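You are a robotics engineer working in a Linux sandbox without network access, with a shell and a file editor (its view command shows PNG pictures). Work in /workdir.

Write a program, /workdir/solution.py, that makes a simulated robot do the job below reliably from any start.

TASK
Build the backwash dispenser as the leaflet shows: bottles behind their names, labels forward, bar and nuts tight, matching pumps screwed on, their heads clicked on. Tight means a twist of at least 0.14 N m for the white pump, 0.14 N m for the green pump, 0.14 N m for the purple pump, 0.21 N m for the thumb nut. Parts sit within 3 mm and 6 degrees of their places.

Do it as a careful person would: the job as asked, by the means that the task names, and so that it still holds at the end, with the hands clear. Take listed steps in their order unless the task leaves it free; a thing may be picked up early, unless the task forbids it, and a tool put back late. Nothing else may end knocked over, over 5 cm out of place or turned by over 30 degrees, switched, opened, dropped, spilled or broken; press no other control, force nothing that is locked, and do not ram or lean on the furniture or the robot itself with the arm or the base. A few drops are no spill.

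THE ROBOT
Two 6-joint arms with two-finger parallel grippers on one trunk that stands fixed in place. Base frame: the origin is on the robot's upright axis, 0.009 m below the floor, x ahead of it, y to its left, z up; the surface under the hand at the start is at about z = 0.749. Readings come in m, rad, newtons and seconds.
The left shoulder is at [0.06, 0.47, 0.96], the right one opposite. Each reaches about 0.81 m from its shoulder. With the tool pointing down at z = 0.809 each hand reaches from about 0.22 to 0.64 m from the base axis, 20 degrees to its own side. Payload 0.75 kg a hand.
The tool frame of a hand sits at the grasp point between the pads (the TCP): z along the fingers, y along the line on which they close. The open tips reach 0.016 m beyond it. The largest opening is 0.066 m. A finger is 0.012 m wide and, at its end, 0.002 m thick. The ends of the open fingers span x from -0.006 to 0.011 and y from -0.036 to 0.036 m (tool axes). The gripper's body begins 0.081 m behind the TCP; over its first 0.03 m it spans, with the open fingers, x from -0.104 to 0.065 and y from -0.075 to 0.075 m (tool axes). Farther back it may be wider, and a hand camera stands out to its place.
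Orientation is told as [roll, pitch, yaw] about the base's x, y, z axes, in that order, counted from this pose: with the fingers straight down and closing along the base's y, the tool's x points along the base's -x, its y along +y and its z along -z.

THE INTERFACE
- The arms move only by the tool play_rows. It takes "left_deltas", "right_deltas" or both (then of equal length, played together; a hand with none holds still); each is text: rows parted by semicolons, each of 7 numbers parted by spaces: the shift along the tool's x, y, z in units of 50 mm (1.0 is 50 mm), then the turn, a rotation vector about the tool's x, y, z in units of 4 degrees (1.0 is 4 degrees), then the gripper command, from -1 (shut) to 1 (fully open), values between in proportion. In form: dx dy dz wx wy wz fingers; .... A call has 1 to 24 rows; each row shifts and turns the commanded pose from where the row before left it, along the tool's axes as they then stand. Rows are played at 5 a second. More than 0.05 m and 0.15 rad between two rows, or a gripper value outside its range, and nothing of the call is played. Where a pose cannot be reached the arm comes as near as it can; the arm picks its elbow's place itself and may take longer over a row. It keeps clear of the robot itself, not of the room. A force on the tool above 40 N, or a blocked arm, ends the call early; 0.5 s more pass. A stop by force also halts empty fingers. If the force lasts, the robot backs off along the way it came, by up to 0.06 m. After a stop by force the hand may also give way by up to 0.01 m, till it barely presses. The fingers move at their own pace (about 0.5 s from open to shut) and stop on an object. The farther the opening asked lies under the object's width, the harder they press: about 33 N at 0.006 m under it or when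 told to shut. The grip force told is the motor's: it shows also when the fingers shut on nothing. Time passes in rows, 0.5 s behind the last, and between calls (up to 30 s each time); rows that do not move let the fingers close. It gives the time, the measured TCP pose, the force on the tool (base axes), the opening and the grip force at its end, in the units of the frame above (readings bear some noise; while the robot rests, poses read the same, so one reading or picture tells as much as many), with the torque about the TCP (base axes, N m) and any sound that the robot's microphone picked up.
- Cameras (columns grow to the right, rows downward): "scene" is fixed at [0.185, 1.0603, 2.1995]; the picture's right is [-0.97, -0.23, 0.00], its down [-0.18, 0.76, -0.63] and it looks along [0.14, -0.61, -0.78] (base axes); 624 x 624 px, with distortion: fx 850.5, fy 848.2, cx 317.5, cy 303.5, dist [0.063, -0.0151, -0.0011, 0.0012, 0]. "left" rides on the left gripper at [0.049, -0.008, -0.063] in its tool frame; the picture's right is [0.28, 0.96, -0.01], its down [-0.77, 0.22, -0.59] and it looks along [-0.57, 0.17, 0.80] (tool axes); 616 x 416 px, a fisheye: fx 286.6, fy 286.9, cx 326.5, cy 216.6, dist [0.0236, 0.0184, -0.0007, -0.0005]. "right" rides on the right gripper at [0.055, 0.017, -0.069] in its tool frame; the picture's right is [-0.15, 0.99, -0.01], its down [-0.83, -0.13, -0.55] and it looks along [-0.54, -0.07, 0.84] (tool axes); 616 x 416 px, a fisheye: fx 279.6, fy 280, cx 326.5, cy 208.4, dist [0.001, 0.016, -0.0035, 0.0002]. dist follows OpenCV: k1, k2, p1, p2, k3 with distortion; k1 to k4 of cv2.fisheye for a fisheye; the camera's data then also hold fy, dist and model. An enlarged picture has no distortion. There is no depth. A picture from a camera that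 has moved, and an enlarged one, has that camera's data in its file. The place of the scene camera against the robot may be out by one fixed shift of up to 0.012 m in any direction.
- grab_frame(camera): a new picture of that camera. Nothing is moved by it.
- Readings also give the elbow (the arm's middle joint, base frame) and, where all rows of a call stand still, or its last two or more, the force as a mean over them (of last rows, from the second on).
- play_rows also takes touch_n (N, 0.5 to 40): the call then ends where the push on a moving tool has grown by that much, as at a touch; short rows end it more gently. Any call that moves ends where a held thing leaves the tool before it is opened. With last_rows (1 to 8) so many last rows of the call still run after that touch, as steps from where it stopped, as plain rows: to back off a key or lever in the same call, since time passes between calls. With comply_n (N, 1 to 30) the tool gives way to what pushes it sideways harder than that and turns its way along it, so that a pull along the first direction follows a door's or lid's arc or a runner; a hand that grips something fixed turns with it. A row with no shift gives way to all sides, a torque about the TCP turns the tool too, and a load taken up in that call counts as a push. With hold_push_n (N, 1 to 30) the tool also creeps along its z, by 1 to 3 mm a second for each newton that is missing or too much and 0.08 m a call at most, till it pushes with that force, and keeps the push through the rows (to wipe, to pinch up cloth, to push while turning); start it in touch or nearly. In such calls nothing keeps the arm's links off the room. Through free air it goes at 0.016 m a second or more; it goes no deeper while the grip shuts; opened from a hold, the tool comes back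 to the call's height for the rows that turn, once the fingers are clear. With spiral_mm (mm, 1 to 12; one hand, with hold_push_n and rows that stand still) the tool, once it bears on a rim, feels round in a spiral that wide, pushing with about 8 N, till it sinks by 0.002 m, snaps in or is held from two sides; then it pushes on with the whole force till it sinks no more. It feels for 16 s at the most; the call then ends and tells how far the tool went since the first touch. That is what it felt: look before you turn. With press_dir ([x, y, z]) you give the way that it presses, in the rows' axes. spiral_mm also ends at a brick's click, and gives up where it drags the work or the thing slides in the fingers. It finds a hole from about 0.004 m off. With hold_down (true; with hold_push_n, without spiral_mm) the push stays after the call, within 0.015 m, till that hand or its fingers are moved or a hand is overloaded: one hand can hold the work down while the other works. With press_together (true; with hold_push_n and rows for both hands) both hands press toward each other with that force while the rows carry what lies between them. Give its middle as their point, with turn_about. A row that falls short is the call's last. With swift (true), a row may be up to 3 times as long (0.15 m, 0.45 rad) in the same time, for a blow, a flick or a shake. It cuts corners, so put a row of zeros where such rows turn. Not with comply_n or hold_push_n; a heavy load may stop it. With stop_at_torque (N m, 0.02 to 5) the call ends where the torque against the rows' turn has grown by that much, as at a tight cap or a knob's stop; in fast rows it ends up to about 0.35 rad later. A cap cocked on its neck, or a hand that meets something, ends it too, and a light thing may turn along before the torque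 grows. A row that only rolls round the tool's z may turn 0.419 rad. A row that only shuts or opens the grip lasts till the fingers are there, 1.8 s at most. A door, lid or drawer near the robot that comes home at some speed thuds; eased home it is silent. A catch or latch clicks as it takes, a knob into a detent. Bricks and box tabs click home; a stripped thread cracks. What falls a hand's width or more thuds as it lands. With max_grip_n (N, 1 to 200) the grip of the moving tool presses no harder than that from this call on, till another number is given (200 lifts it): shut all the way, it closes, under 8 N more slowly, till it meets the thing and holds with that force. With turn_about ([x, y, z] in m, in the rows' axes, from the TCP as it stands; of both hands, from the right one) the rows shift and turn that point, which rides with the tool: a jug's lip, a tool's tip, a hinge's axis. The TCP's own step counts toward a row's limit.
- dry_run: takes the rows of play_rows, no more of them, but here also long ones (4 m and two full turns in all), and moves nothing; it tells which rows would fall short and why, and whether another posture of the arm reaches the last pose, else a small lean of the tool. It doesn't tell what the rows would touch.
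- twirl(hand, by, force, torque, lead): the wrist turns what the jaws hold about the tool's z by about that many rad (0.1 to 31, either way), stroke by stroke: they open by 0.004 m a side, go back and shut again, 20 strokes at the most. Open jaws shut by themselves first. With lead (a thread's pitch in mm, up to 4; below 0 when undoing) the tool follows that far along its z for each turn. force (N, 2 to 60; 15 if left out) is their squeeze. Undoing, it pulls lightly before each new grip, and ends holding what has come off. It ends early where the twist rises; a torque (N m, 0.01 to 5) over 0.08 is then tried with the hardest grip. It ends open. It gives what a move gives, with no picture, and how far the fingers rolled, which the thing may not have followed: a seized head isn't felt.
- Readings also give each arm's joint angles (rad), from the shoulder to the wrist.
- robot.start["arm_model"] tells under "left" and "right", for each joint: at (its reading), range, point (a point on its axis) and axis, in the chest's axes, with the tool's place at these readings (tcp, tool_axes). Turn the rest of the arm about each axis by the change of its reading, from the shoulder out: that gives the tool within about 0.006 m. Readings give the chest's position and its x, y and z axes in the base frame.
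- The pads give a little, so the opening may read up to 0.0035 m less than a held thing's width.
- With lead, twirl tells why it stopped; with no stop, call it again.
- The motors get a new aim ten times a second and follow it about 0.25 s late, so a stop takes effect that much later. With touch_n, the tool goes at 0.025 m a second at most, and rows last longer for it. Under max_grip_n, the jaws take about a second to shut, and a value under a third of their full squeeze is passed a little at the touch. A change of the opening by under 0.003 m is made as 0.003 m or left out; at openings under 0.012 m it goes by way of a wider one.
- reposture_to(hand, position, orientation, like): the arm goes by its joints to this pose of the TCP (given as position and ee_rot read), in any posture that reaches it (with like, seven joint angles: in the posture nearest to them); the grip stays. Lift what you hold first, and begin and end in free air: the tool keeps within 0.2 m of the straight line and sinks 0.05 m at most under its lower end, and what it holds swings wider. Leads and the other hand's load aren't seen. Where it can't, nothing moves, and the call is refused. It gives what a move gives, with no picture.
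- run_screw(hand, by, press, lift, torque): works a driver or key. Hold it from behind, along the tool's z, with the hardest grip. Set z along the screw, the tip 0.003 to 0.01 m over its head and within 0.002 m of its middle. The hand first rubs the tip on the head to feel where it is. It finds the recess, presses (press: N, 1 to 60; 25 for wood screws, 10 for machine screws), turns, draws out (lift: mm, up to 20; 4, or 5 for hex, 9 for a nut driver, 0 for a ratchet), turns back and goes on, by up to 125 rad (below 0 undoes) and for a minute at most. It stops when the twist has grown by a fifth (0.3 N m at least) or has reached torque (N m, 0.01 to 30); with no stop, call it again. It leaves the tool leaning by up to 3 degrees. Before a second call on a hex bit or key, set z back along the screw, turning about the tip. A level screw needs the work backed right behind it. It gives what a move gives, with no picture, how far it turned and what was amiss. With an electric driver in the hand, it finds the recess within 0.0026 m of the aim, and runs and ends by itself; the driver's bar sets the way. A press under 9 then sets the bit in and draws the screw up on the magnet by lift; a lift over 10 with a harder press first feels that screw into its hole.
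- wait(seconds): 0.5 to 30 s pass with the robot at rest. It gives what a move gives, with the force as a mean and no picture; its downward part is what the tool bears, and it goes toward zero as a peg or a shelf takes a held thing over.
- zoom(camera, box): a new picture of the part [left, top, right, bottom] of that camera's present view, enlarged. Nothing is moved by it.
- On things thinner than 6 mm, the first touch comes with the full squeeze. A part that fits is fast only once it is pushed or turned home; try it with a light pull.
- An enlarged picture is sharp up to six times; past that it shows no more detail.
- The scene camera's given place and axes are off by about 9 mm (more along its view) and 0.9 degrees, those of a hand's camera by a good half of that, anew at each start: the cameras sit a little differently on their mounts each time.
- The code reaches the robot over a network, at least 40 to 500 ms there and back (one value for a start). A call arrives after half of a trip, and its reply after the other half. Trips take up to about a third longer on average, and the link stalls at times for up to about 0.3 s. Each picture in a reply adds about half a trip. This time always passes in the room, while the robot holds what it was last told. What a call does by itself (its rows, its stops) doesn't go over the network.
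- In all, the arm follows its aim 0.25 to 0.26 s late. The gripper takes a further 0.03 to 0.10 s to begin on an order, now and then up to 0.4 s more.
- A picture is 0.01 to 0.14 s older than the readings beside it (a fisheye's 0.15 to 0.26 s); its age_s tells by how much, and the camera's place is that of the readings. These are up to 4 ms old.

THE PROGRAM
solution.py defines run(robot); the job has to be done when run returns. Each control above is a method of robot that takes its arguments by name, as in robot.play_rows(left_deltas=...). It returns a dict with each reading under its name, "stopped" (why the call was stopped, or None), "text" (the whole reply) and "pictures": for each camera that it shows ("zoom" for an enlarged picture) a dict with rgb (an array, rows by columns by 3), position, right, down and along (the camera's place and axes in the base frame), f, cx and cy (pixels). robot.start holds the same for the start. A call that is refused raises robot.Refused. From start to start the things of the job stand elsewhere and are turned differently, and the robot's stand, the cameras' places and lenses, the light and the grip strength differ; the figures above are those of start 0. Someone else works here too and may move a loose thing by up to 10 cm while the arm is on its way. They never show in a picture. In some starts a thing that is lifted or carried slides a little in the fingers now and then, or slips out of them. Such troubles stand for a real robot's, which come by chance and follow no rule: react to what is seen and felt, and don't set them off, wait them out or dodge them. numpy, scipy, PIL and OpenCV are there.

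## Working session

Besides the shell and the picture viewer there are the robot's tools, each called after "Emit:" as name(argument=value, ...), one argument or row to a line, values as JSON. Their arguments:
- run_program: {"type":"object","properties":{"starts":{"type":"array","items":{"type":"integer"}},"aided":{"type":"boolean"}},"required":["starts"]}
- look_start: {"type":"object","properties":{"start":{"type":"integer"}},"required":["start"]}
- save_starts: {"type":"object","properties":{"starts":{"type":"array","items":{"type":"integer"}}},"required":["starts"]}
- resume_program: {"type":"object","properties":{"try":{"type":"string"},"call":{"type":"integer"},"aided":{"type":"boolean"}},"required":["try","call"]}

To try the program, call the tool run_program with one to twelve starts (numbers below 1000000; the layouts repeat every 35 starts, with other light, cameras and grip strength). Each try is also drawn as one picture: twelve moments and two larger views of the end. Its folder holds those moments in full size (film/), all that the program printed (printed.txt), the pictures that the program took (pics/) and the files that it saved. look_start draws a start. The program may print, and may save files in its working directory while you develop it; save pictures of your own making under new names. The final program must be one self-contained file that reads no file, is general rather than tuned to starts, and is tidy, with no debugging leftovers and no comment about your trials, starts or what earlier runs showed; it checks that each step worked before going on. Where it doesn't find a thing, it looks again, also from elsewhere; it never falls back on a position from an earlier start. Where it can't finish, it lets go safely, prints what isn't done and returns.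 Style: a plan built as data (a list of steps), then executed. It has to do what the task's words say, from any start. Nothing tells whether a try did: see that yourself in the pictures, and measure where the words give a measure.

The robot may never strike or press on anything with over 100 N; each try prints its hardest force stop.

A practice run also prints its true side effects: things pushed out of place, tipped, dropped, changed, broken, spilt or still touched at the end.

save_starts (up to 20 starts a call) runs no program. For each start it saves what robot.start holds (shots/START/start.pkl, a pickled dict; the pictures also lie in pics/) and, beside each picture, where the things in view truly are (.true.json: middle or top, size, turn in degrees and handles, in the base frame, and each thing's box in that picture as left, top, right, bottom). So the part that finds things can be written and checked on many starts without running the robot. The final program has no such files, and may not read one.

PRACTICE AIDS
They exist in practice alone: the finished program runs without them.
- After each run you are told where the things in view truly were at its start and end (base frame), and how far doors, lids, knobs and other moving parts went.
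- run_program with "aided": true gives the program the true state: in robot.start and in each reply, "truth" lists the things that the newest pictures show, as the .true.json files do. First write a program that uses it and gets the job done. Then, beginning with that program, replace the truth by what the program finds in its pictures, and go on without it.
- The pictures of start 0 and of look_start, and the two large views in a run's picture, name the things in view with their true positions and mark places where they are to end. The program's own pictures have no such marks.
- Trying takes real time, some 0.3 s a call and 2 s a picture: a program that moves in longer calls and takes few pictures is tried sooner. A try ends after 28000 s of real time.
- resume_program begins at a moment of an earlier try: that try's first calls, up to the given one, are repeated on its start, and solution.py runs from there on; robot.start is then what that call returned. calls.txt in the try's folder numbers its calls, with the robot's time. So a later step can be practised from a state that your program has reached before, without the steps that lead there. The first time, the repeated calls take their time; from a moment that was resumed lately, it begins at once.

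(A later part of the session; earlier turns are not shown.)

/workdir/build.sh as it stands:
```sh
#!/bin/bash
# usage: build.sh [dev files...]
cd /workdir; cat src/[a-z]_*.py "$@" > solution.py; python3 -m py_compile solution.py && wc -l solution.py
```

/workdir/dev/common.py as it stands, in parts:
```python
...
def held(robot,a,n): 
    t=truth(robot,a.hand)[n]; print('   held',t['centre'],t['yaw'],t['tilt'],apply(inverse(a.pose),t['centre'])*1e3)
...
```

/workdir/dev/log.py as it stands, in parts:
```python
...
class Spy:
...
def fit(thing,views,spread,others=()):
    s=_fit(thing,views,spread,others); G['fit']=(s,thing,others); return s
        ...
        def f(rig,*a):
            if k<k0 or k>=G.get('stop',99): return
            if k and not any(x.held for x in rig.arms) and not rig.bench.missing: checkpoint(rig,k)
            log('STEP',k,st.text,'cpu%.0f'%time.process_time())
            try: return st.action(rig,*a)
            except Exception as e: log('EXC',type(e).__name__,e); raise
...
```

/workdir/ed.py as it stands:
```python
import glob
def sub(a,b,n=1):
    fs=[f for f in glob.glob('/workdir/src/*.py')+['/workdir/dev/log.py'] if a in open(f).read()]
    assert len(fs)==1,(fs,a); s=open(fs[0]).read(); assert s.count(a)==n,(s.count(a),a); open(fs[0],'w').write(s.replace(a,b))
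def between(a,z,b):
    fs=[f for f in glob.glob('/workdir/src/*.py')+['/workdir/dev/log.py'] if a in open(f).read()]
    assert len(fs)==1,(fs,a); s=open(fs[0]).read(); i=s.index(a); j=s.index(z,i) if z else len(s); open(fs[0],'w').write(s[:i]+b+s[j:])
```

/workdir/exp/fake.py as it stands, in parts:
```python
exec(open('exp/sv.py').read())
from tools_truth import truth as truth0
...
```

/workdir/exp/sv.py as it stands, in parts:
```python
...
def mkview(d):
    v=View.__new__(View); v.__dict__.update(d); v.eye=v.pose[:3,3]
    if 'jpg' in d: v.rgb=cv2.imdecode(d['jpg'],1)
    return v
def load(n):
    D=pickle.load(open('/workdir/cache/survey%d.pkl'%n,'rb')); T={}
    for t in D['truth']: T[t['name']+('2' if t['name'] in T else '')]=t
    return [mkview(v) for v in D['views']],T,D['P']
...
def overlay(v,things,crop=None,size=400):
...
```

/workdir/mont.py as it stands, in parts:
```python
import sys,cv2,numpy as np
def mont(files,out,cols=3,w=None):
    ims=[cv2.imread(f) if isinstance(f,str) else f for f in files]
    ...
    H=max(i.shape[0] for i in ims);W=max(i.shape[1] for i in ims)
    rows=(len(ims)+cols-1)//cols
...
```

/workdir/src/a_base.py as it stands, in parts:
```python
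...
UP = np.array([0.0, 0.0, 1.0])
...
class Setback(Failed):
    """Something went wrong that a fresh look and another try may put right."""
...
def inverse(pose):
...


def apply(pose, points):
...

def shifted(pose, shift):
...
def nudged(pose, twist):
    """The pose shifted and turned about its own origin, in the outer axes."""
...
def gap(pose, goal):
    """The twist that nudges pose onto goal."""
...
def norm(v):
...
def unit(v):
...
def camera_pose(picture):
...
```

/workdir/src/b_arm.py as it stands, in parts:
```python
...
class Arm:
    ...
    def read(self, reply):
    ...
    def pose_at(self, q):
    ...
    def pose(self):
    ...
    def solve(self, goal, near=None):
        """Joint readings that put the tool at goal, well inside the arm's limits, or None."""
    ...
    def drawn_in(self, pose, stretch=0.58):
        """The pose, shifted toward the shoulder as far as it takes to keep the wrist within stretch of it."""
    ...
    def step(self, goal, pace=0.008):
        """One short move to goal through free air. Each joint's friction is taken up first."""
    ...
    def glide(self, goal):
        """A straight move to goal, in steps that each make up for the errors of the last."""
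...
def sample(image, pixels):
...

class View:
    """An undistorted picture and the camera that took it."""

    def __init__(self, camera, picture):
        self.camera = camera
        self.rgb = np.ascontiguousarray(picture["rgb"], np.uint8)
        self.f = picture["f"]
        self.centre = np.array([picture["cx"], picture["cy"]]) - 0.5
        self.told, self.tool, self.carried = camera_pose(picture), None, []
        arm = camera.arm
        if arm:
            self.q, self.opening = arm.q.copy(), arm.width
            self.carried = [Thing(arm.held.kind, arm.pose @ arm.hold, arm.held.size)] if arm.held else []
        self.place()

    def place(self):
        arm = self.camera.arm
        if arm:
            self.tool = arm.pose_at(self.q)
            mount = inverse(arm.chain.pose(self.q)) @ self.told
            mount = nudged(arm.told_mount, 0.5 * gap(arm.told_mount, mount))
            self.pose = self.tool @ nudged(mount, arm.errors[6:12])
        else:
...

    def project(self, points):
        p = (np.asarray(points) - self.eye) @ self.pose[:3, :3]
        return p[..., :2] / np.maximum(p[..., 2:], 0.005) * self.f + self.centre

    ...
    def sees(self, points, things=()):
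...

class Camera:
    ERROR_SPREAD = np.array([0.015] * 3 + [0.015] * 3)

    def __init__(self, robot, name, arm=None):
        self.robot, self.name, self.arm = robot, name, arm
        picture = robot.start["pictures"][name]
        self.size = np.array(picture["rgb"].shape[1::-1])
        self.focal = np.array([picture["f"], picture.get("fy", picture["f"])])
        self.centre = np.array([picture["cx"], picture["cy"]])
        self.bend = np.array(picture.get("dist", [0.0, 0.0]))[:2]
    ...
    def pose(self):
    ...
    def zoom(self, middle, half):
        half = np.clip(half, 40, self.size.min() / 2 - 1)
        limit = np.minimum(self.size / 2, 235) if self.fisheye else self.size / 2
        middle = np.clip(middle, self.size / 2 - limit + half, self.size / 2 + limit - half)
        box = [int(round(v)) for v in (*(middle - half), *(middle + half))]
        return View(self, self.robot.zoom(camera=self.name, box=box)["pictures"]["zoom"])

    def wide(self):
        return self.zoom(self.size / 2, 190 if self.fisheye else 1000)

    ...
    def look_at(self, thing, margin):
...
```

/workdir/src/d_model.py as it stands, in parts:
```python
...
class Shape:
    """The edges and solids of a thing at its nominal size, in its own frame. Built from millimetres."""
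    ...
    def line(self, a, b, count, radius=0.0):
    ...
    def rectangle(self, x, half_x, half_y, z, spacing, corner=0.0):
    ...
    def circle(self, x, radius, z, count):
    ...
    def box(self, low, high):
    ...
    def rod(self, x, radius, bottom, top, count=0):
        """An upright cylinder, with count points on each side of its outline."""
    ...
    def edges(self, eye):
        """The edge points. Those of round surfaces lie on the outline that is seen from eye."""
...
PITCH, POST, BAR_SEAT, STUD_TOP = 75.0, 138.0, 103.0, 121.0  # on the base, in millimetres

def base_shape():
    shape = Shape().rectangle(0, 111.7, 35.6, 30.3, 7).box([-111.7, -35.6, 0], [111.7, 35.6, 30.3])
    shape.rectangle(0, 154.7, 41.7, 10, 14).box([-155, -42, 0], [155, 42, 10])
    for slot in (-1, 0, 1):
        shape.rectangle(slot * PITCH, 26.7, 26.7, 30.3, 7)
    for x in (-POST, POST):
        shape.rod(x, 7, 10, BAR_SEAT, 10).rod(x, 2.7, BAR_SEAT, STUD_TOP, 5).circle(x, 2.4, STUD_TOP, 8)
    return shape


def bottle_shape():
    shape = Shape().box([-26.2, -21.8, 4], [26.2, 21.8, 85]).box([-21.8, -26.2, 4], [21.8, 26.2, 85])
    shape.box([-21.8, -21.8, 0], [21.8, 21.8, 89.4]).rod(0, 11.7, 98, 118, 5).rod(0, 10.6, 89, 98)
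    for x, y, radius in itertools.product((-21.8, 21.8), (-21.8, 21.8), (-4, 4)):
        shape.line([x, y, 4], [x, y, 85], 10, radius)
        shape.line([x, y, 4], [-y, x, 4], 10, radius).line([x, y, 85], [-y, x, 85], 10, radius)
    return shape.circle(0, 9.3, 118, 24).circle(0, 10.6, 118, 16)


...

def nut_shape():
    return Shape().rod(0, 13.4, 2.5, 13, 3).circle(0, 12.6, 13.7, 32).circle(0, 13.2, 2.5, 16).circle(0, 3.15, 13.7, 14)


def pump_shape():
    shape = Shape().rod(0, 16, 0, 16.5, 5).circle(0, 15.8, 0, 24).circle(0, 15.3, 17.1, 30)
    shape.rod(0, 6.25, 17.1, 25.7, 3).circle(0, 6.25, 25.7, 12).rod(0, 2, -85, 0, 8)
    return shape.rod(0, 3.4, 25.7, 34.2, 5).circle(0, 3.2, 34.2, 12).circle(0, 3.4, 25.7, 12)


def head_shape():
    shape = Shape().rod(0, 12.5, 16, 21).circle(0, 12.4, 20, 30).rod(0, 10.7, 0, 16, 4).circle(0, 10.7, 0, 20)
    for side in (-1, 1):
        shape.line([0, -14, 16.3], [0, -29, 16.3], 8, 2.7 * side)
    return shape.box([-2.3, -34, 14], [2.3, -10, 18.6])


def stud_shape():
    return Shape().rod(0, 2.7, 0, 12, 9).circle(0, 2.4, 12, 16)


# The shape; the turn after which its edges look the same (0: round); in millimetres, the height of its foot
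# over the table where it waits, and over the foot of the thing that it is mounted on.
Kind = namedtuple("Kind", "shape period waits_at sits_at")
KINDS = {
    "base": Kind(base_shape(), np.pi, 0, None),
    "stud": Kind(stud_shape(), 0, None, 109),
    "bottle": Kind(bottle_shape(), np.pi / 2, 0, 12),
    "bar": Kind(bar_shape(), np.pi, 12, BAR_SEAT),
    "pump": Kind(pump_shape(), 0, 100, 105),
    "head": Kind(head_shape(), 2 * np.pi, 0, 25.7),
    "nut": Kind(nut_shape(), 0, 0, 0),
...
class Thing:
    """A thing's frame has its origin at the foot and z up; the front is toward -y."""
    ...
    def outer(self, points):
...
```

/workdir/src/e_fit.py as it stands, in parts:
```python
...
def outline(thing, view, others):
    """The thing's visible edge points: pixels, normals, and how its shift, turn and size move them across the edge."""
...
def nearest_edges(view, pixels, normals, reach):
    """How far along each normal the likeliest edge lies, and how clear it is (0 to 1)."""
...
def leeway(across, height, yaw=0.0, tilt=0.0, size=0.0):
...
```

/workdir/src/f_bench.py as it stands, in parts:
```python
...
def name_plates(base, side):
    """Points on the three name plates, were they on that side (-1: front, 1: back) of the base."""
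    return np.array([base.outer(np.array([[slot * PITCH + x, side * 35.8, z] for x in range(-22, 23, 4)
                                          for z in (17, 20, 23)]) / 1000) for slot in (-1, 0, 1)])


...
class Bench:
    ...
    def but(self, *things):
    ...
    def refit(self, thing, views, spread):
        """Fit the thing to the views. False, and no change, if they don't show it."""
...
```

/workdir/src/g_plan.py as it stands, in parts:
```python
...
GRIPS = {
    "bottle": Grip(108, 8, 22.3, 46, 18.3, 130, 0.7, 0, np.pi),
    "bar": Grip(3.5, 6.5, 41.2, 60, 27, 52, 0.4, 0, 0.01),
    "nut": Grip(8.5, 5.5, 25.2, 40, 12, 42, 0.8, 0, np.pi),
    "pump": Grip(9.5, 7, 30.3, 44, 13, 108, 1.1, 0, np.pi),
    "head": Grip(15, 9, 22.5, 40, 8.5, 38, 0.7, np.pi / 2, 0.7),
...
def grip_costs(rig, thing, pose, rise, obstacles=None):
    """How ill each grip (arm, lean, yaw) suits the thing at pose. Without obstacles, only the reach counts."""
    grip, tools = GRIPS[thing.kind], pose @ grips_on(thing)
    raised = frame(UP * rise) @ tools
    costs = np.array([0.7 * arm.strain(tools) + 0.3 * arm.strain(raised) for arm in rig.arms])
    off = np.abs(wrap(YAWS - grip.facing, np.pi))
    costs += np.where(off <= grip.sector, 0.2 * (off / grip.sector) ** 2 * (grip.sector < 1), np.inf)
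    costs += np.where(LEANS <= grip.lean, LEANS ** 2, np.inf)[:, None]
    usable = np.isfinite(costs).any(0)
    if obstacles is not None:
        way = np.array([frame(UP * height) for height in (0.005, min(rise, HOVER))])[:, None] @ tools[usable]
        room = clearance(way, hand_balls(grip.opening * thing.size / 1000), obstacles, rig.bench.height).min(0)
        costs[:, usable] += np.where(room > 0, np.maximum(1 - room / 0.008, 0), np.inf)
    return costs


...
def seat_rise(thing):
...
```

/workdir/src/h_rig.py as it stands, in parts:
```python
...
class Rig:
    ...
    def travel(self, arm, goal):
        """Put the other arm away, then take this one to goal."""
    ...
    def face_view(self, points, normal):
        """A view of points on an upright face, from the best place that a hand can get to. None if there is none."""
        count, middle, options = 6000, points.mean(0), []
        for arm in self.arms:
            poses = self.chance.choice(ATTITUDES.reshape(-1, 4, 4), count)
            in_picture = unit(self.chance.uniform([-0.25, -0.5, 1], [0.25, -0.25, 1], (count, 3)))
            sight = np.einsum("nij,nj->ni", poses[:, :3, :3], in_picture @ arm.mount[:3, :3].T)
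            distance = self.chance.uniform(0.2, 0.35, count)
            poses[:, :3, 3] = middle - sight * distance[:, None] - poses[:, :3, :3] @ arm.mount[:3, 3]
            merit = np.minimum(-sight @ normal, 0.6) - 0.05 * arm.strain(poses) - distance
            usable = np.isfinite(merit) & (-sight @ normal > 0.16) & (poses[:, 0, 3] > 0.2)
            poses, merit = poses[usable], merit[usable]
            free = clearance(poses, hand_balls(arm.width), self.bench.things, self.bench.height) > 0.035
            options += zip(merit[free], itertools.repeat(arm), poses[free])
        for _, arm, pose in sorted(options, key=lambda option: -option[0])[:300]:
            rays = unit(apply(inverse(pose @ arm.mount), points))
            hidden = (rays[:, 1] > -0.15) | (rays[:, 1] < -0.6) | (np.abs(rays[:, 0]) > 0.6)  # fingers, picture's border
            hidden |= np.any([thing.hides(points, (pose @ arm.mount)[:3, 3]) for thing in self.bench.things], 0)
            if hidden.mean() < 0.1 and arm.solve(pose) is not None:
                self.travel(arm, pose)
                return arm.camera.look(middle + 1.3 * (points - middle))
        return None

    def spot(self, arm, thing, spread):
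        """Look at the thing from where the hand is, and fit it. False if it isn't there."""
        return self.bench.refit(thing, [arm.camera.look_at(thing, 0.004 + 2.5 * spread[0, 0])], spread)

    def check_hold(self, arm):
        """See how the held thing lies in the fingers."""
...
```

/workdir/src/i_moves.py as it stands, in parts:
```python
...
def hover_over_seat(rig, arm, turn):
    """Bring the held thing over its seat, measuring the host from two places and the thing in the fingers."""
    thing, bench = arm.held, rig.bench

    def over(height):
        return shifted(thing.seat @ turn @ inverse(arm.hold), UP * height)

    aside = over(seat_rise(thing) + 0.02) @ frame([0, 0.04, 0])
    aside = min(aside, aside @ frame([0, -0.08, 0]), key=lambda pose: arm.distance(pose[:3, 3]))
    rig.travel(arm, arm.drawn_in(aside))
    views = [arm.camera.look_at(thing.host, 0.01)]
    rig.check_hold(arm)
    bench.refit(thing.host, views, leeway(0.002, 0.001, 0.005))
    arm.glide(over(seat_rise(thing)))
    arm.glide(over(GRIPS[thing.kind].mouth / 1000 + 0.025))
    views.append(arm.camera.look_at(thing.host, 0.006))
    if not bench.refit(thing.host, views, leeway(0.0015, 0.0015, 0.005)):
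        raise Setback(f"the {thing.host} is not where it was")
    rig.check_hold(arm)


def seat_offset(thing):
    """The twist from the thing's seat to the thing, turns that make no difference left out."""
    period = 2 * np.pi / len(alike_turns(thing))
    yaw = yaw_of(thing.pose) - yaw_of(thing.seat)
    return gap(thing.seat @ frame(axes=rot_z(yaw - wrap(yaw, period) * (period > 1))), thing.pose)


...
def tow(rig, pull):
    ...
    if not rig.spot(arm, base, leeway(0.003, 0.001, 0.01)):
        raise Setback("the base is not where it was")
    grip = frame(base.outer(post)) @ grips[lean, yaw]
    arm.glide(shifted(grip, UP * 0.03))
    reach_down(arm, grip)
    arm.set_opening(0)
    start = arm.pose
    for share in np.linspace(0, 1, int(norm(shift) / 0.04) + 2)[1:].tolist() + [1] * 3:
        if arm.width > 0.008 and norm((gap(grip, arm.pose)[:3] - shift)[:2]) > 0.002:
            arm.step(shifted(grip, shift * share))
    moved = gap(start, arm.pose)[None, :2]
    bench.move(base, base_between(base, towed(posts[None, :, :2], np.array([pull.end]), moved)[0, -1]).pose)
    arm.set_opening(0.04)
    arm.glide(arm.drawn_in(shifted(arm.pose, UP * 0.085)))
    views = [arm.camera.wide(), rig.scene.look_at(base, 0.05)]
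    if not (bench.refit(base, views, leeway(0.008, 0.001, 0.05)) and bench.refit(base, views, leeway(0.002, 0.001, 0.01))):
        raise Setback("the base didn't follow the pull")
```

```bash
cd /workdir; cat > exp/ring.py <<'E'
exec(open('exp/sv.py').read())
R={}
for n in(7,45,38):
    for k,P,s,V in pickle.load(open(f'cache/ring{n}.pkl','rb')): R[n,k]=(P,s,[mkview(v) for v in V])
def joint(n,k):
    P,s,V=R[n,k]; t=Thing(k,P,s); y=.02*bool(KINDS[k].period); fit(t,V,leeway(.002,.002,y)); return t,V,fit(t,V,leeway(.001,.002,y))
def report(kinds):
  for k in kinds:
    for n in(7,45,38):
        t,V,su=joint(n,k); o=[]
        if su<.4: continue
        for v in V:
            u=Thing(k,t.pose,t.size); q=fit(u,[v],leeway(.002,.002,.02*bool(KINDS[k].period))); o.append(np.append((u.place-t.place)@v.tool[:3,:3]*1e3,q))
        print(k,n,'s%.3f sup%.2f'%(t.size,su),'dz %.1f'%((t.place-R[n,k][0][:3,3])[2]*1e3),np.mean(o,0),np.std(o,0))
def rz(n,k,rmax,z0,z1):
    t,V,su=joint(n,k); r,z=np.meshgrid(np.arange(0,rmax,.1),np.arange(z1,z0,-.1)); acc=0; cnt=1e-6
    for v in V:
        g=norm(np.concatenate([cv2.Sobel(v.log,-1,1,0),cv2.Sobel(v.log,-1,0,1)],-1))/8; g=np.float32(g/(g+.04))
        for a in np.arange(0,6.28,.13):
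            p=v.project(t.outer(np.stack([r*np.cos(a),r*np.sin(a),z],-1)/1e3)); w=sample(v.free,p); acc=acc+w*sample(g,p); cnt=cnt+w
    im=cv2.applyColorMap(np.uint8(np.clip(acc/cnt/(acc/cnt).max(),0,1)**1.5*255),cv2.COLORMAP_INFERNO); im=cv2.resize(im,None,fx=2,fy=2)
    for x in range(0,rmax,2): cv2.putText(im,str(x),(x*20,10),0,.35,(255,255,255)); im[::4,x*20]=150
    for x in range(z1-1,z0,-2): cv2.putText(im,str(x),(0,(z1-x)*20),0,.35,(255,255,255)); im[(z1-x)*20,::4]=150
    return im
E
python3 - <<'E'
exec(open('exp/ring.py').read())
report(['nut','head','pump','stud','base','bottle','bar'])
mont([rz(7,'nut',16,-2,17),rz(45,'nut',16,-2,17)]+[overlay(joint(7,k)[1][0],[joint(7,k)[0]],None,380) for k in('stud','pump')],'v/a.png',4)
E
```

```text
nut 7 s1.023 sup0.55 dz -0.7 [ 1.28  0.01 -1.97  0.83] [0.11 0.09 0.17 0.01]
nut 45 s0.980 sup0.52 dz -0.8 [ 1.6  -0.01 -2.46  0.84] [0.17 0.08 0.14 0.03]
head 7 s1.023 sup0.61 dz -1.0 [ 0.39 -0.22 -0.49  0.76] [0.16 0.12 0.09 0.05]
head 45 s0.980 sup0.64 dz -1.5 [ 0.4  -0.2  -0.54  0.73] [0.32 0.06 0.37 0.04]
head 38 s0.983 sup0.51 dz -0.5 [ 0.5  -0.47 -0.66  0.74] [0.3  0.36 0.17 0.02]
pump 7 s1.023 sup0.47 dz 0.9 [ 1.13 -0.11 -1.69  0.61] [0.16 0.04 0.15 0.02]
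pump 45 s0.980 sup0.47 dz -0.3 [ 0.66 -0.3  -1.38  0.63] [0.47 0.1  0.69 0.02]
pump 38 s0.983 sup0.44 dz 0.9 [ 0.8  -0.4  -1.3   0.61] [0.44 0.14 0.49 0.01]
stud 7 s1.023 sup0.50 dz -1.4 [-0.28 -0.02  0.01  0.57] [0.42 0.41 1.05 0.04]
stud 45 s0.980 sup0.53 dz -2.1 [ 0.27  0.07 -0.5   0.6 ] [0.5  0.23 0.64 0.05]
stud 38 s0.983 sup0.56 dz -1.1 [ 0.36 -0.1  -0.26  0.64] [0.45 0.17 0.53 0.05]
base 7 s1.023 sup0.69 dz 0.5 [-0.56  0.25  0.72  0.75] [0.3  0.6  0.29 0.03]
base 45 s0.980 sup0.68 dz 0.5 [-0.03  0.23 -0.01  0.72] [0.23 0.2  0.17 0.04]
base 38 s0.983 sup0.71 dz 0.2 [-0.14 -0.15  0.46  0.75] [0.36 0.41 0.51 0.04]
bottle 7 s1.023 sup0.74 dz 0.5 [-0.14 -0.05  0.17  0.77] [0.1  0.09 0.16 0.05]
bottle 45 s0.980 sup0.71 dz -0.0 [ 0.22  0.01 -0.36  0.74] [0.08 0.05 0.13 0.02]
bottle 38 s0.983 sup0.71 dz 0.3 [-0.26 -0.11  0.32  0.77] [0.21 0.05 0.32 0.05]
bar 7 s1.023 sup0.75 dz 0.4 [-0.49 -0.01  0.41  0.86] [0.27 0.08 0.2  0.05]
bar 45 s0.980 sup0.85 dz -0.6 [0.07 0.18 0.01 0.87] [0.2  0.11 0.33 0.03]
bar 38 s0.983 sup0.86 dz -0.3 [-0.19 -0.05  0.17  0.87] [0.12 0.06 0.12 0.04]
```

View /workdir/v/a.png

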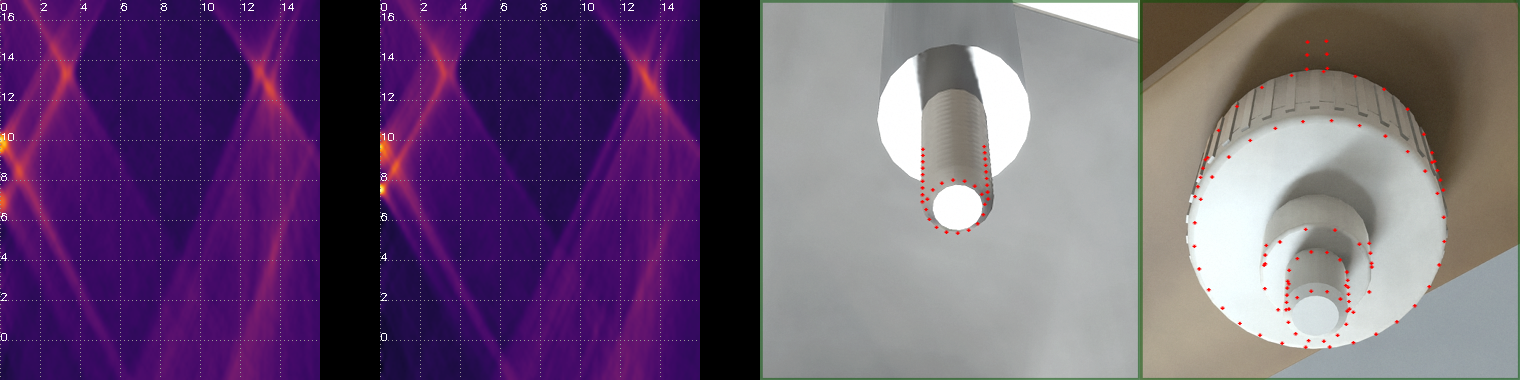

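```bash
cd /workdir; python3 - <<'E'
exec(open('exp/ring.py').read())
mont([rz(7,'pump',18,-3,37),rz(38,'pump',18,-3,37),np.vstack([rz(7,'head',15,-3,23),rz(45,'head',15,9,23)]),np.vstack([rz(7,'stud',9,-8,15),rz(38,'stud',9,-2,15)])],'v/a.png',4)
E
```

```text
(no output)
```

View /workdir/v/a.png

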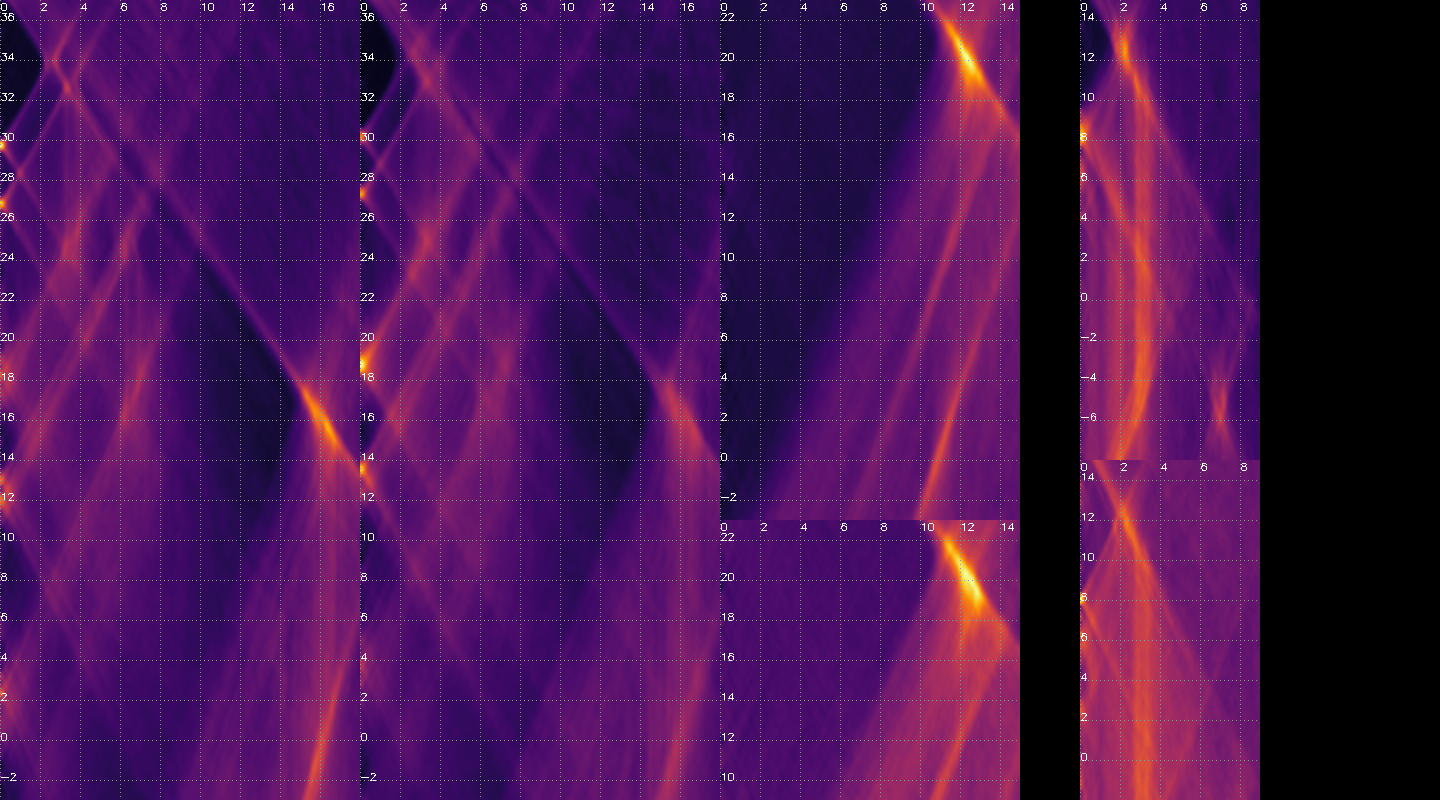

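```bash
cd /workdir; cat > exp/tune.py <<'E'
exec(open('exp/ring.py').read())
def nut(p): return Shape().rod(0,p[0],p[4],p[5],3).circle(0,p[1],13.7,32).circle(0,p[2],p[4],24).circle(0,p[3],13.7,20).circle(0,p[2],p[5],24).rod(0,7,0,4)
def stud(p): return Shape().rod(0,p[0],0,p[1],9).circle(0,p[2],12,16).circle(0,p[0],p[1],12)
def pump(p):
    s=Shape().rod(0,p[0],0,p[2]-.6,5).circle(0,p[0]-.2,p[8],24).circle(0,p[1],p[2],30).rod(0,p[3],p[2],p[4],3).circle(0,p[3],p[4],12).circle(0,p[3],p[2],8)
    return s.rod(0,p[5],p[4],p[6],5).circle(0,p[7],34.2,12).circle(0,p[5],p[4],12).circle(0,p[5],p[6],10)
def head(p):
    s=Shape().rod(0,p[0]+.1,16,p[1]).circle(0,p[0],p[1],30).rod(0,p[2],0,16,4).circle(0,p[2],0,20)
    for side in(-1,1): s.line([0,-14,p[3]],[0,-32,p[5]],8,p[4]*side)
    return s.box([-2.3,-34,14],[2.3,-10,18.6])
def base(p):
    s=Shape().rectangle(0,p[0],p[1],p[2],7).box([-p[0],-p[1],0],[p[0],p[1],p[2]]).rectangle(0,p[5],p[6],p[3],14).box([-155,-42,0],[155,42,p[3]])
    for k in(-1,0,1): s.rectangle(k*PITCH,p[4],p[4],p[2],7)
    for x in(-p[7],p[7]): s.rod(x,7,p[3],BAR_SEAT,10).rod(x,2.9,BAR_SEAT,STUD_TOP-1.7,5).circle(x,2,STUD_TOP,8).circle(x,7,BAR_SEAT,10)
    return s
def score(k,sh,J):
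    tot=0
    for t,V in J:
        t.shape=sh; N=np.eye(4)*1e3; b=np.zeros(4); E=[]
        for v in V:
            px,nm,ef=outline(t,v,[]); d=norm(ef[:,:3]); o,c=nearest_edges(v,px,nm,2+int(.0006*np.median(d))); E.append((ef[:,[0,1,2,5]],o,c,.5+.00015*d))
        ef,o,c,sg=(np.concatenate(x) for x in zip(*E)); x=np.zeros(4)
        for i in range(5): w=c/(1+((o-ef@x)/sg)**2)/sg**2; x=np.linalg.solve(N+ef.T*w@ef,ef.T@(w*o))
        tot+=np.mean(c/(1+((o-ef@x)/sg)**2))
    return tot/len(J)
for k,f,p in(('nut',nut,[13.4,12.9,13.3,3.3,4.2,13.1]),('stud',stud,[2.9,10.2,2.]),('pump',pump,[16.3,15.6,17,6.4,25.2,3.35,32.9,2.6,0]),('head',head,[12.5,20,10.8,16.3,2.7,16]),('base',base,[111.7,35.6,32,12,26.7,154.7,41.7,138])):
    p=np.array(p,float)
    for st in(.3,.15,.07,.04):
        KINDS[k]=KINDS[k]._replace(shape=f(p)); J=[j[:2] for j in(joint(n,k) for n in(7,45,38)) if j[2]>.4]; best=score(k,f(p),J)
        for it in range(2):
          for i in range(len(p)):
            for d in(st,-st):
                while True:
                    q=p.copy(); q[i]+=d; sc=score(k,f(q),J)
                    if sc>best: best,p=sc,q
                    else: break
    KINDS[k]=KINDS[k]._replace(shape=f(p)); print(k,p,'%.2f'%best); report([k])
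E
time python3 exp/tune.py
```

```text
nut [13.56 12.94 13.41  3.3   3.73 12.92] 0.60
nut 7 s1.023 sup0.74 dz -1.0 [ 0.05 -0.24  0.04  0.87] [0.12 0.14 0.26 0.01]
nut 45 s0.980 sup0.66 dz -0.9 [ 0.26 -0.3  -0.33  0.85] [0.07 0.16 0.22 0.01]
stud [ 2.98 10.42  2.  ] 0.72
stud 7 s1.023 sup0.80 dz -0.6 [ 0.07 -0.06 -0.25  0.84] [0.11 0.03 0.27 0.02]
stud 45 s0.980 sup0.78 dz -1.5 [ 0.08  0.1  -0.2   0.85] [0.21 0.08 0.24 0.04]
stud 38 s0.983 sup0.82 dz -1.3 [ 0.21 -0.   -0.48  0.85] [0.1  0.05 0.16 0.02]
pump [15.81 15.3  17.34  6.88 24.57  3.16 32.75  2.68 -0.99] 0.46
pump 7 s1.023 sup0.55 dz 0.7 [ 0.98 -0.12 -1.43  0.55] [0.39 0.16 0.42 0.02]
pump 45 s0.980 sup0.58 dz 0.3 [ 0.46 -0.32 -0.6   0.61] [0.27 0.14 0.43 0.03]
pump 38 s0.983 sup0.52 dz 1.0 [ 0.26 -0.36 -0.37  0.58] [0.09 0.08 0.22 0.02]
head [12.58 19.96 10.8  16.79  2.93 16.46] 0.52
head 7 s1.023 sup0.68 dz -1.2 [-0.03 -0.31  0.22  0.8 ] [0.08 0.12 0.11 0.04]
head 45 s0.980 sup0.65 dz -1.6 [-0.07 -0.28  0.29  0.76] [0.27 0.07 0.31 0.02]
head 38 s0.983 sup0.52 dz -0.8 [-0.03 -0.54  0.15  0.78] [0.17 0.27 0.04 0.01]
base [111.51  35.9   31.86  11.35  26.89 154.44  41.81 137.73] 0.62
base 7 s1.023 sup0.73 dz -1.0 [-0.48  0.25  0.75  0.8 ] [0.28 0.41 0.48 0.07]
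base 45 s0.980 sup0.73 dz -1.1 [-0.16  0.28  0.35  0.79] [0.18 0.17 0.25 0.06]
base 38 s0.983 sup0.74 dz -1.3 [-0.24  0.05  0.43  0.77] [0.24 0.16 0.27 0.05]
real	0m11.865s
user	0m19.175s
sys	0m0.299s
```

```bash
cd /workdir; python3 - <<'E'
src=open('exp/tune.py').read(); exec(src[:src.index("for k,f,p in")])
def joint(n,k):
    P,s,V=R[n,k]; t=Thing(k,P,s); fit(t,V,leeway(.002,.002)); return t,V,fit(t,V,leeway(.001,.002,0,.01))
def pump(p):
    s=Shape().rod(0,p[0],0,16,5).circle(0,16,p[8],24).circle(0,p[1],p[2],30).rod(0,p[3],p[2],p[4],3).circle(0,p[3],p[4],12).circle(0,p[3],p[2],8)
    return s.rod(0,p[5],p[4],p[6],4).circle(0,p[7],34.2,12).circle(0,p[5],p[4],10).circle(0,p[5],p[6],8)
ims=[]
for p in([16.2,15.6,17,6.4,25,3.35,32.9,2.6,.2],[16.2,15.5,17.2,6.5,25.2,3.35,32.9,2.6,.2],[16.2,15.7,17.2,6.5,25.2,3.35,32.9,2.6,.2]):
    KINDS['pump']=KINDS['pump']._replace(shape=pump(p)); print(p); report(['pump'])
    if not ims:
      for n,i in((7,0),(7,1),(45,1),(38,2)): t,V,_=joint(n,'pump'); ims.append(overlay(V[i],[t],None,400))
mont(ims,'v/a.png',4)
E
```

```text
[16.2, 15.6, 17, 6.4, 25, 3.35, 32.9, 2.6, 0.2]
pump 7 s1.023 sup0.57 dz 0.5 [ 0.42 -0.25 -0.65  0.76] [0.11 0.04 0.11 0.02]
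pump 45 s0.980 sup0.53 dz 0.3 [ 0.29 -0.39 -0.33  0.75] [0.19 0.13 0.25 0.02]
pump 38 s0.983 sup0.50 dz 0.9 [ 0.31 -0.45 -0.38  0.75] [0.21 0.17 0.22 0.02]
[16.2, 15.5, 17.2, 6.5, 25.2, 3.35, 32.9, 2.6, 0.2]
pump 7 s1.023 sup0.57 dz 0.5 [ 0.36 -0.26 -0.53  0.72] [0.09 0.03 0.08 0.02]
pump 45 s0.980 sup0.53 dz 0.3 [ 0.19 -0.42 -0.18  0.72] [0.2  0.06 0.24 0.01]
pump 38 s0.983 sup0.49 dz 0.9 [ 0.2  -0.46 -0.21  0.72] [0.17 0.15 0.14 0.01]
[16.2, 15.7, 17.2, 6.5, 25.2, 3.35, 32.9, 2.6, 0.2]
pump 7 s1.023 sup0.57 dz 0.4 [ 0.23 -0.28 -0.29  0.76] [0.08 0.08 0.15 0.03]
pump 45 s0.980 sup0.51 dz 0.1 [ 0.09 -0.45  0.06  0.72] [0.19 0.05 0.32 0.01]
pump 38 s0.983 sup0.48 dz 0.7 [ 0.08 -0.48  0.05  0.74] [0.24 0.22 0.17 0.02]
```

View /workdir/v/a.png

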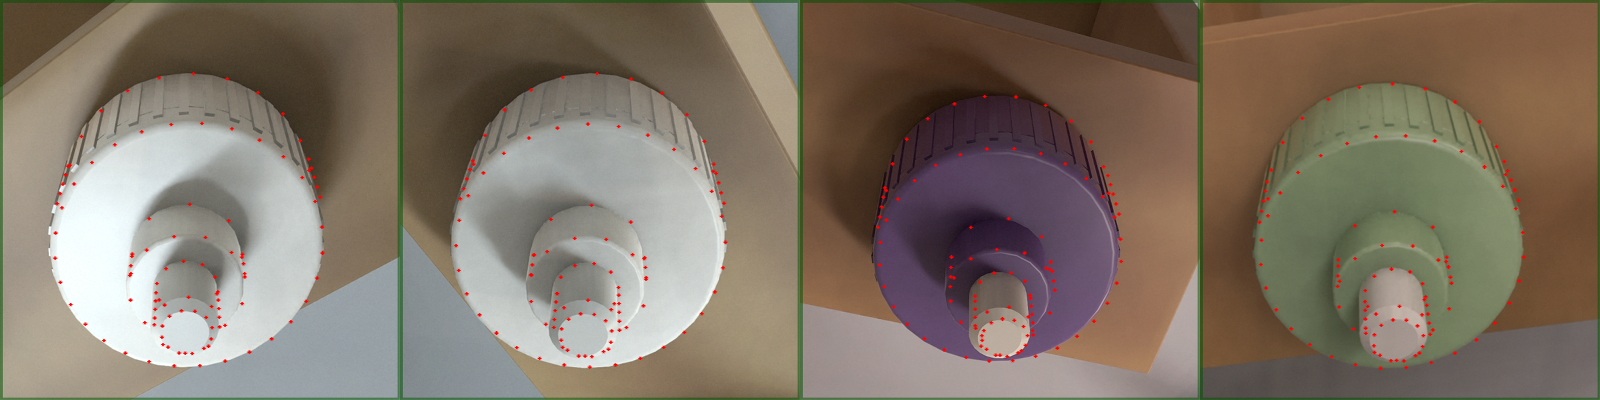

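```bash
cd /workdir; python3 - <<'E'
from ed import *
between("def base_shape():","def bottle_shape",'''def base_shape():
    shape = Shape().rectangle(0, 111.6, 35.9, 31.9, 7).box([-111.6, -35.9, 0], [111.6, 35.9, 31.9])
    shape.rectangle(0, 154.5, 41.8, 11.4, 14).box([-155, -42, 0], [155, 42, 11.4])
    for slot in (-1, 0, 1):
        shape.rectangle(slot * PITCH, 26.9, 26.9, 31.9, 7)
    for x in (-POST, POST):
        shape.rod(x, 7, 11.4, BAR_SEAT, 10).circle(x, 7, BAR_SEAT, 10)
        shape.rod(x, 2.95, BAR_SEAT, STUD_TOP - 1.6, 5).circle(x, 2, STUD_TOP, 8)
    return shape


''')
between("def nut_shape():","# The shape; the turn",'''def nut_shape():
    shape = Shape().rod(0, 7, 0, 3.8).rod(0, 13.5, 3.8, 12.9, 3).circle(0, 13.4, 3.8, 24).circle(0, 13.4, 12.9, 24)
    return shape.circle(0, 12.96, 13.7, 32).circle(0, 3.3, 13.7, 20)


def pump_shape():
    shape = Shape().rod(0, 2, -85, 0, 8).rod(0, 16.2, 0, 16, 5).circle(0, 16, 0.2, 24).circle(0, 15.7, 17.2, 30)
    shape.rod(0, 6.5, 17.2, 25.2, 3).circle(0, 6.5, 17.2, 8).circle(0, 6.5, 25.2, 12)
    return shape.rod(0, 3.35, 25.2, 32.9, 4).circle(0, 3.35, 25.2, 10).circle(0, 3.35, 32.9, 8).circle(0, 2.6, 34.2, 12)


def head_shape():
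    shape = Shape().rod(0, 12.6, 16, 20).circle(0, 12.58, 20, 30).rod(0, 10.8, 0, 16, 4).circle(0, 10.8, 0, 20)
    for side in (-1, 1):
        shape.line([0, -14, 16.8], [0, -32, 16.5], 8, 2.9 * side)
    return shape.box([-2.3, -34, 14], [2.3, -10, 18.6])


def stud_shape():
    return Shape().rod(0, 2.98, 0, 10.4, 9).circle(0, 2.98, 10.4, 12).circle(0, 2, 12, 16)


''')
sub("2 * np.pi, 0, 25.7)","2 * np.pi, 0, 25.3)")
sub("side * 35.8, z] for x in range(-22, 23, 4)","side * 36.1, z] for x in range(-28, 29, 4)")
sub("for z in (17, 20, 23)","for z in (18, 22, 26)")
sub("46, 18.3, 130","46, 20, 130")
between("class View:","    def project(self, points):",'''class View:
    """An undistorted picture and the pose of its camera. A hand's view also knows of the fingers and their load."""

    def __init__(self, rgb, f, centre, pose, arm=None):
        self.rgb, self.f, self.centre, self.pose = rgb, f, centre, pose
        self.tool, self.carried = None, []
        if arm:
            self.tool, self.opening = pose @ inverse(arm.mount), arm.width
            self.carried = [Thing(arm.held.kind, self.tool @ arm.hold, arm.held.size)] if arm.held else []

    @property
    def eye(self):
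        return self.pose[:3, 3]

''')
sub('''class Camera:
''','''class Photo(View):
    """A view that a camera has just given. Its pose can be worked out anew as the calibration improves."""

    def __init__(self, camera, picture):
        super().__init__(np.ascontiguousarray(picture["rgb"], np.uint8), picture["f"],
                         np.array([picture["cx"], picture["cy"]]) - 0.5, camera.pose, camera.arm)
        self.camera, self.told, self.q = camera, camera_pose(picture), camera.arm and camera.arm.q
        self.place()

    def place(self):
        arm = self.camera.arm
        if arm:
            self.tool = arm.pose_at(self.q)
            mount = inverse(arm.chain.pose(self.q)) @ self.told
            mount = nudged(arm.told_mount, 0.5 * gap(arm.told_mount, mount))
            self.pose = self.tool @ nudged(mount, arm.errors[6:12])
        else:
            self.pose = nudged(self.told, self.camera.errors)


class Camera:
''')
sub("return View(self, self.robot.zoom","return Photo(self, self.robot.zoom")
sub('''    def wide(self):''','''    def preview(self, tool):
        """A blank view, to tell what would show with the hand at that pose."""
        return View(np.zeros((160, 160, 3), np.uint8), 100, np.array([80, 80]), tool @ self.arm.mount, self.arm)

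    def wide(self):''')
between("            rays = unit(apply(inverse(pose @ arm.mount), points))","                self.travel(arm, pose)",'''            if arm.camera.preview(pose).sees(points, self.bench.things).mean() > 0.9 and arm.solve(pose) is not None:
''')
sub('''    def spot(self, arm, thing, spread):''','''    def lookout(self, arm, pose, thing):
        """A pose to one side of the given one from which much of the thing shows, past the hand's load."""
        back, others = unit(pose[:3, 0] * [1, 1, 0]), self.bench.but(arm.held)

        def merit(option):
            view = arm.camera.preview(option)
            shift = option[:3, 3] - pose[:3, 3]
            shown = view.sees(thing.outer(thing.shape.edges(view.eye)), others).mean()
            return shown + 5 * min(abs(np.cross(back, shift)[2]), 0.035) - 2 * norm(shift)

        return max((arm.drawn_in(shifted(pose, behind * back + aside * np.cross(UP, back)))
                    for behind in (0, 0.03, 0.07, 0.11) for aside in (-0.08, -0.04, 0.04, 0.08)), key=merit)

    def spot(self, arm, thing, spread):''')
between("    aside = over(seat_rise(thing) + 0.02)","def seat_offset",'''    def measure(spread):
        views.append(arm.camera.look_at(thing.host, 0.004 + 2.5 * spread[0, 0]))
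        if not bench.refit(thing.host, views, spread):
            raise Setback(f"the {thing.host} is not where it was")
        rig.check_hold(arm)

    views = []
    rig.travel(arm, rig.lookout(arm, over(seat_rise(thing) + 0.015), thing.host))
    measure(leeway(0.002, 0.001, 0.005))
    arm.glide(over(seat_rise(thing)))
    arm.glide(over(GRIPS[thing.kind].mouth / 1000 + 0.028))
    measure(leeway(0.001, 0.0015, 0.005))


''')
sub("obstacles, rig.bench.height).min(0)","obstacles, rig.bench.height - 0.008).min(0)")
between("        if arm.width > 0.008 and","    moved = gap",'''        off = gap(shifted(grip, shift * share), arm.pose)
        if arm.width > 0.004 and norm(off[:2]) > 0.003:
            arm.step(shifted(grip, shift * share + 0.75 * off[2] * UP))
''')
E
sed -i 's/v.__dict__.update(d); v.eye=v.pose\[:3,3\]/v.carried=[]; v.__dict__.update(d)/' exp/sv.py; ./build.sh dev/log.py
```

```text
2138 solution.py
```

Emit:
run_program(
  starts=[7,45,36],
  aided=true,
)

```text
start 7: the program ran to its end; ended at 163 s after 85 calls; force stops 0; side effects: bw head green is still touched; picture: runs/035_start7/film.png
truly, at the start (base frame, m): dispenser base middle [0.42, 0.029, 0.798], turned -90.0 degrees; white shampoo bottle middle [0.528, 0.204, 0.796], turned 97.0 degrees; green conditioner bottle middle [0.386, 0.329, 0.796], turned -81.0 degrees; purple toner bottle middle [0.461, 0.355, 0.796], turned -110.0 degrees; locking bar middle [0.253, 0.357, 0.752], turned -58.0 degrees; white pump middle [0.452, -0.387, 0.813], turned -32.0 degrees; white pump head middle [0.259, -0.364, 0.747], turned -110.0 degrees; green pump middle [0.463, -0.324, 0.813], turned 37.0 degrees; green pump head middle [0.358, -0.178, 0.747], turned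 103.0 degrees; purple pump middle [0.473, -0.262, 0.813], turned -100.0 degrees; purple pump head middle [0.245, -0.303, 0.747], turned -72.0 degrees; thumb nut middle [0.283, -0.135, 0.743], turned -134.0 degrees; thumb nut middle [0.327, -0.268, 0.743], turned 124.0 degrees; pump stand middle [0.463, -0.324, 0.787], turned -100.0 degrees
truly, at the end (base frame, m): dispenser base middle [0.42, 0.029, 0.798], turned -90.0 degrees; white shampoo bottle middle [0.528, 0.204, 0.796], turned 97.0 degrees; green conditioner bottle middle [0.386, 0.329, 0.796], turned -81.0 degrees; purple toner bottle middle [0.461, 0.355, 0.796], turned -110.0 degrees; locking bar middle [0.253, 0.357, 0.752], turned -58.0 degrees; white pump middle [0.452, -0.387, 0.813], turned -32.0 degrees; white pump head middle [0.259, -0.364, 0.747], turned -110.0 degrees; green pump middle [0.463, -0.324, 0.813], turned 37.0 degrees; green pump head middle [0.17, -0.72, 1.051], turned 106.0 degrees; purple pump middle [0.473, -0.262, 0.813], turned -100.0 degrees; purple pump head middle [0.245, -0.303, 0.747], turned -72.0 degrees; thumb nut middle [0.283, -0.135, 0.743], turned -134.0 degrees; thumb nut middle [0.327, -0.268, 0.743], turned 124.0 degrees
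Stopped: the fingers missed the green head. Not done: bring the base within reach; read the names on the base; stand the white bottle behind its name; stand the green bottle behind its name; stand the purple bottle behind its name; lay the locking bar on; screw thumb nut 1 tight; screw thumb nut 2 tight; screw the white pump tight; screw the green pump tight; screw the purple pump tight; click the white head on; click the green head on; click the purple head on

start 45: the program ran to its end; ended at 707 s after 441 calls; force stops 0; side effects: bw bar is still touched; picture: runs/035_start45/film.png
truly, at the start (base frame, m): dispenser base middle [0.47, -0.015, 0.793], turned -81.0 degrees; white shampoo bottle middle [0.333, 0.335, 0.792], turned -100.0 degrees; green conditioner bottle middle [0.472, 0.227, 0.792], turned -74.0 degrees; purple toner bottle middle [0.564, 0.414, 0.792], turned -113.0 degrees; locking bar middle [0.288, 0.147, 0.749], turned 95.0 degrees; white pump middle [0.522, -0.352, 0.808], turned 58.0 degrees; white pump head middle [0.257, -0.255, 0.744], turned -53.0 degrees; green pump middle [0.561, -0.4, 0.808], turned -20.0 degrees; green pump head middle [0.234, -0.314, 0.744], turned -103.0 degrees; purple pump middle [0.484, -0.305, 0.808], turned 14.0 degrees; purple pump head middle [0.371, -0.447, 0.744], turned -58.0 degrees; thumb nut middle [0.304, -0.088, 0.741], turned -107.0 degrees; thumb nut middle [0.352, -0.239, 0.741], turned -113.0 degrees; bar rest middle [0.29, 0.149, 0.74], turned -102.0 degrees; pump stand middle [0.522, -0.352, 0.783], turned -51.0 degrees; leaflet middle [0.715, -0.054, 0.865], turned -74.0 degrees
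truly, at the end (base frame, m): dispenser base middle [0.379, -0.029, 0.793], turned -98.0 degrees; white shampoo bottle middle [0.389, 0.044, 0.804], turned -97.0 degrees; green conditioner bottle middle [0.379, -0.029, 0.804], turned -98.0 degrees; purple toner bottle middle [0.369, -0.102, 0.804], turned -98.0 degrees; locking bar middle [0.172, 0.72, 1.037], turned -118.0 degrees; white pump middle [0.522, -0.352, 0.808], turned 58.0 degrees; white pump head middle [0.257, -0.255, 0.744], turned -53.0 degrees; green pump middle [0.561, -0.4, 0.808], turned -20.0 degrees; green pump head middle [0.234, -0.314, 0.744], turned -103.0 degrees; purple pump middle [0.484, -0.305, 0.808], turned 14.0 degrees; purple pump head middle [0.371, -0.447, 0.744], turned -58.0 degrees; thumb nut middle [0.32, -0.273, 0.741], turned -129.0 degrees; thumb nut middle [0.37, -0.273, 0.741], turned -120.0 degrees
Stopped: the base is not where it was. Not done: lay the locking bar on; screw thumb nut 1 tight; screw thumb nut 2 tight; screw the white pump tight; screw the green pump tight; screw the purple pump tight; click the white head on; click the green head on; click the purple head on

start 36: the program ran to its end; ended at 721 s after 468 calls; force stops 0; side effects: none; picture: runs/035_start36/film.png
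truly, at the start (base frame, m): dispenser base middle [0.495, -0.051, 0.798], turned 15.0 degrees; white shampoo bottle middle [0.656, 0.163, 0.797], turned -56.0 degrees; green conditioner bottle middle [0.556, 0.375, 0.797], turned -100.0 degrees; purple toner bottle middle [0.511, 0.252, 0.797], turned -167.0 degrees; locking bar middle [0.427, 0.215, 0.752], turned 90.0 degrees; white pump middle [0.582, -0.284, 0.813], turned -144.0 degrees; white pump head middle [0.446, -0.264, 0.748], turned -98.0 degrees; green pump middle [0.542, -0.237, 0.813], turned -65.0 degrees; green pump head middle [0.385, -0.514, 0.748], turned -93.0 degrees; purple pump middle [0.622, -0.332, 0.813], turned 78.0 degrees; purple pump head middle [0.413, -0.315, 0.748], turned -125.0 degrees; thumb nut middle [0.32, -0.282, 0.745], turned 22.0 degrees; thumb nut middle [0.362, -0.393, 0.745], turned -84.0 degrees; pump stand middle [0.582, -0.284, 0.788], turned -50.0 degrees; bar rest middle [0.424, 0.215, 0.743], turned -90.0 degrees
truly, at the end (base frame, m): dispenser base middle [0.36, -0.029, 0.798], turned 96.0 degrees; white shampoo bottle middle [0.368, -0.104, 0.809], turned 96.0 degrees; green conditioner bottle middle [0.361, -0.03, 0.809], turned 96.0 degrees; purple toner bottle middle [0.353, 0.045, 0.809], turned 96.0 degrees; locking bar middle [0.545, 0.499, 0.741], turned -180.0 degrees; white pump middle [0.582, -0.284, 0.813], turned -144.0 degrees; white pump head middle [0.446, -0.264, 0.748], turned -98.0 degrees; green pump middle [0.542, -0.237, 0.813], turned -65.0 degrees; green pump head middle [0.385, -0.514, 0.748], turned -93.0 degrees; purple pump middle [0.622, -0.332, 0.813], turned 78.0 degrees; purple pump head middle [0.413, -0.315, 0.748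], turned -125.0 degrees; thumb nut middle [0.32, -0.282, 0.745], turned 22.0 degrees; thumb nut middle [0.362, -0.393, 0.745], turned -84.0 degrees
Stopped: the purple bottle doesn't sit right. Not done: stand the purple bottle behind its name; lay the locking bar on; screw thumb nut 1 tight; screw thumb nut 2 tight; screw the white pump tight; screw the green pump tight; screw the purple pump tight; click the white head on; click the green head on; click the purple head on
```

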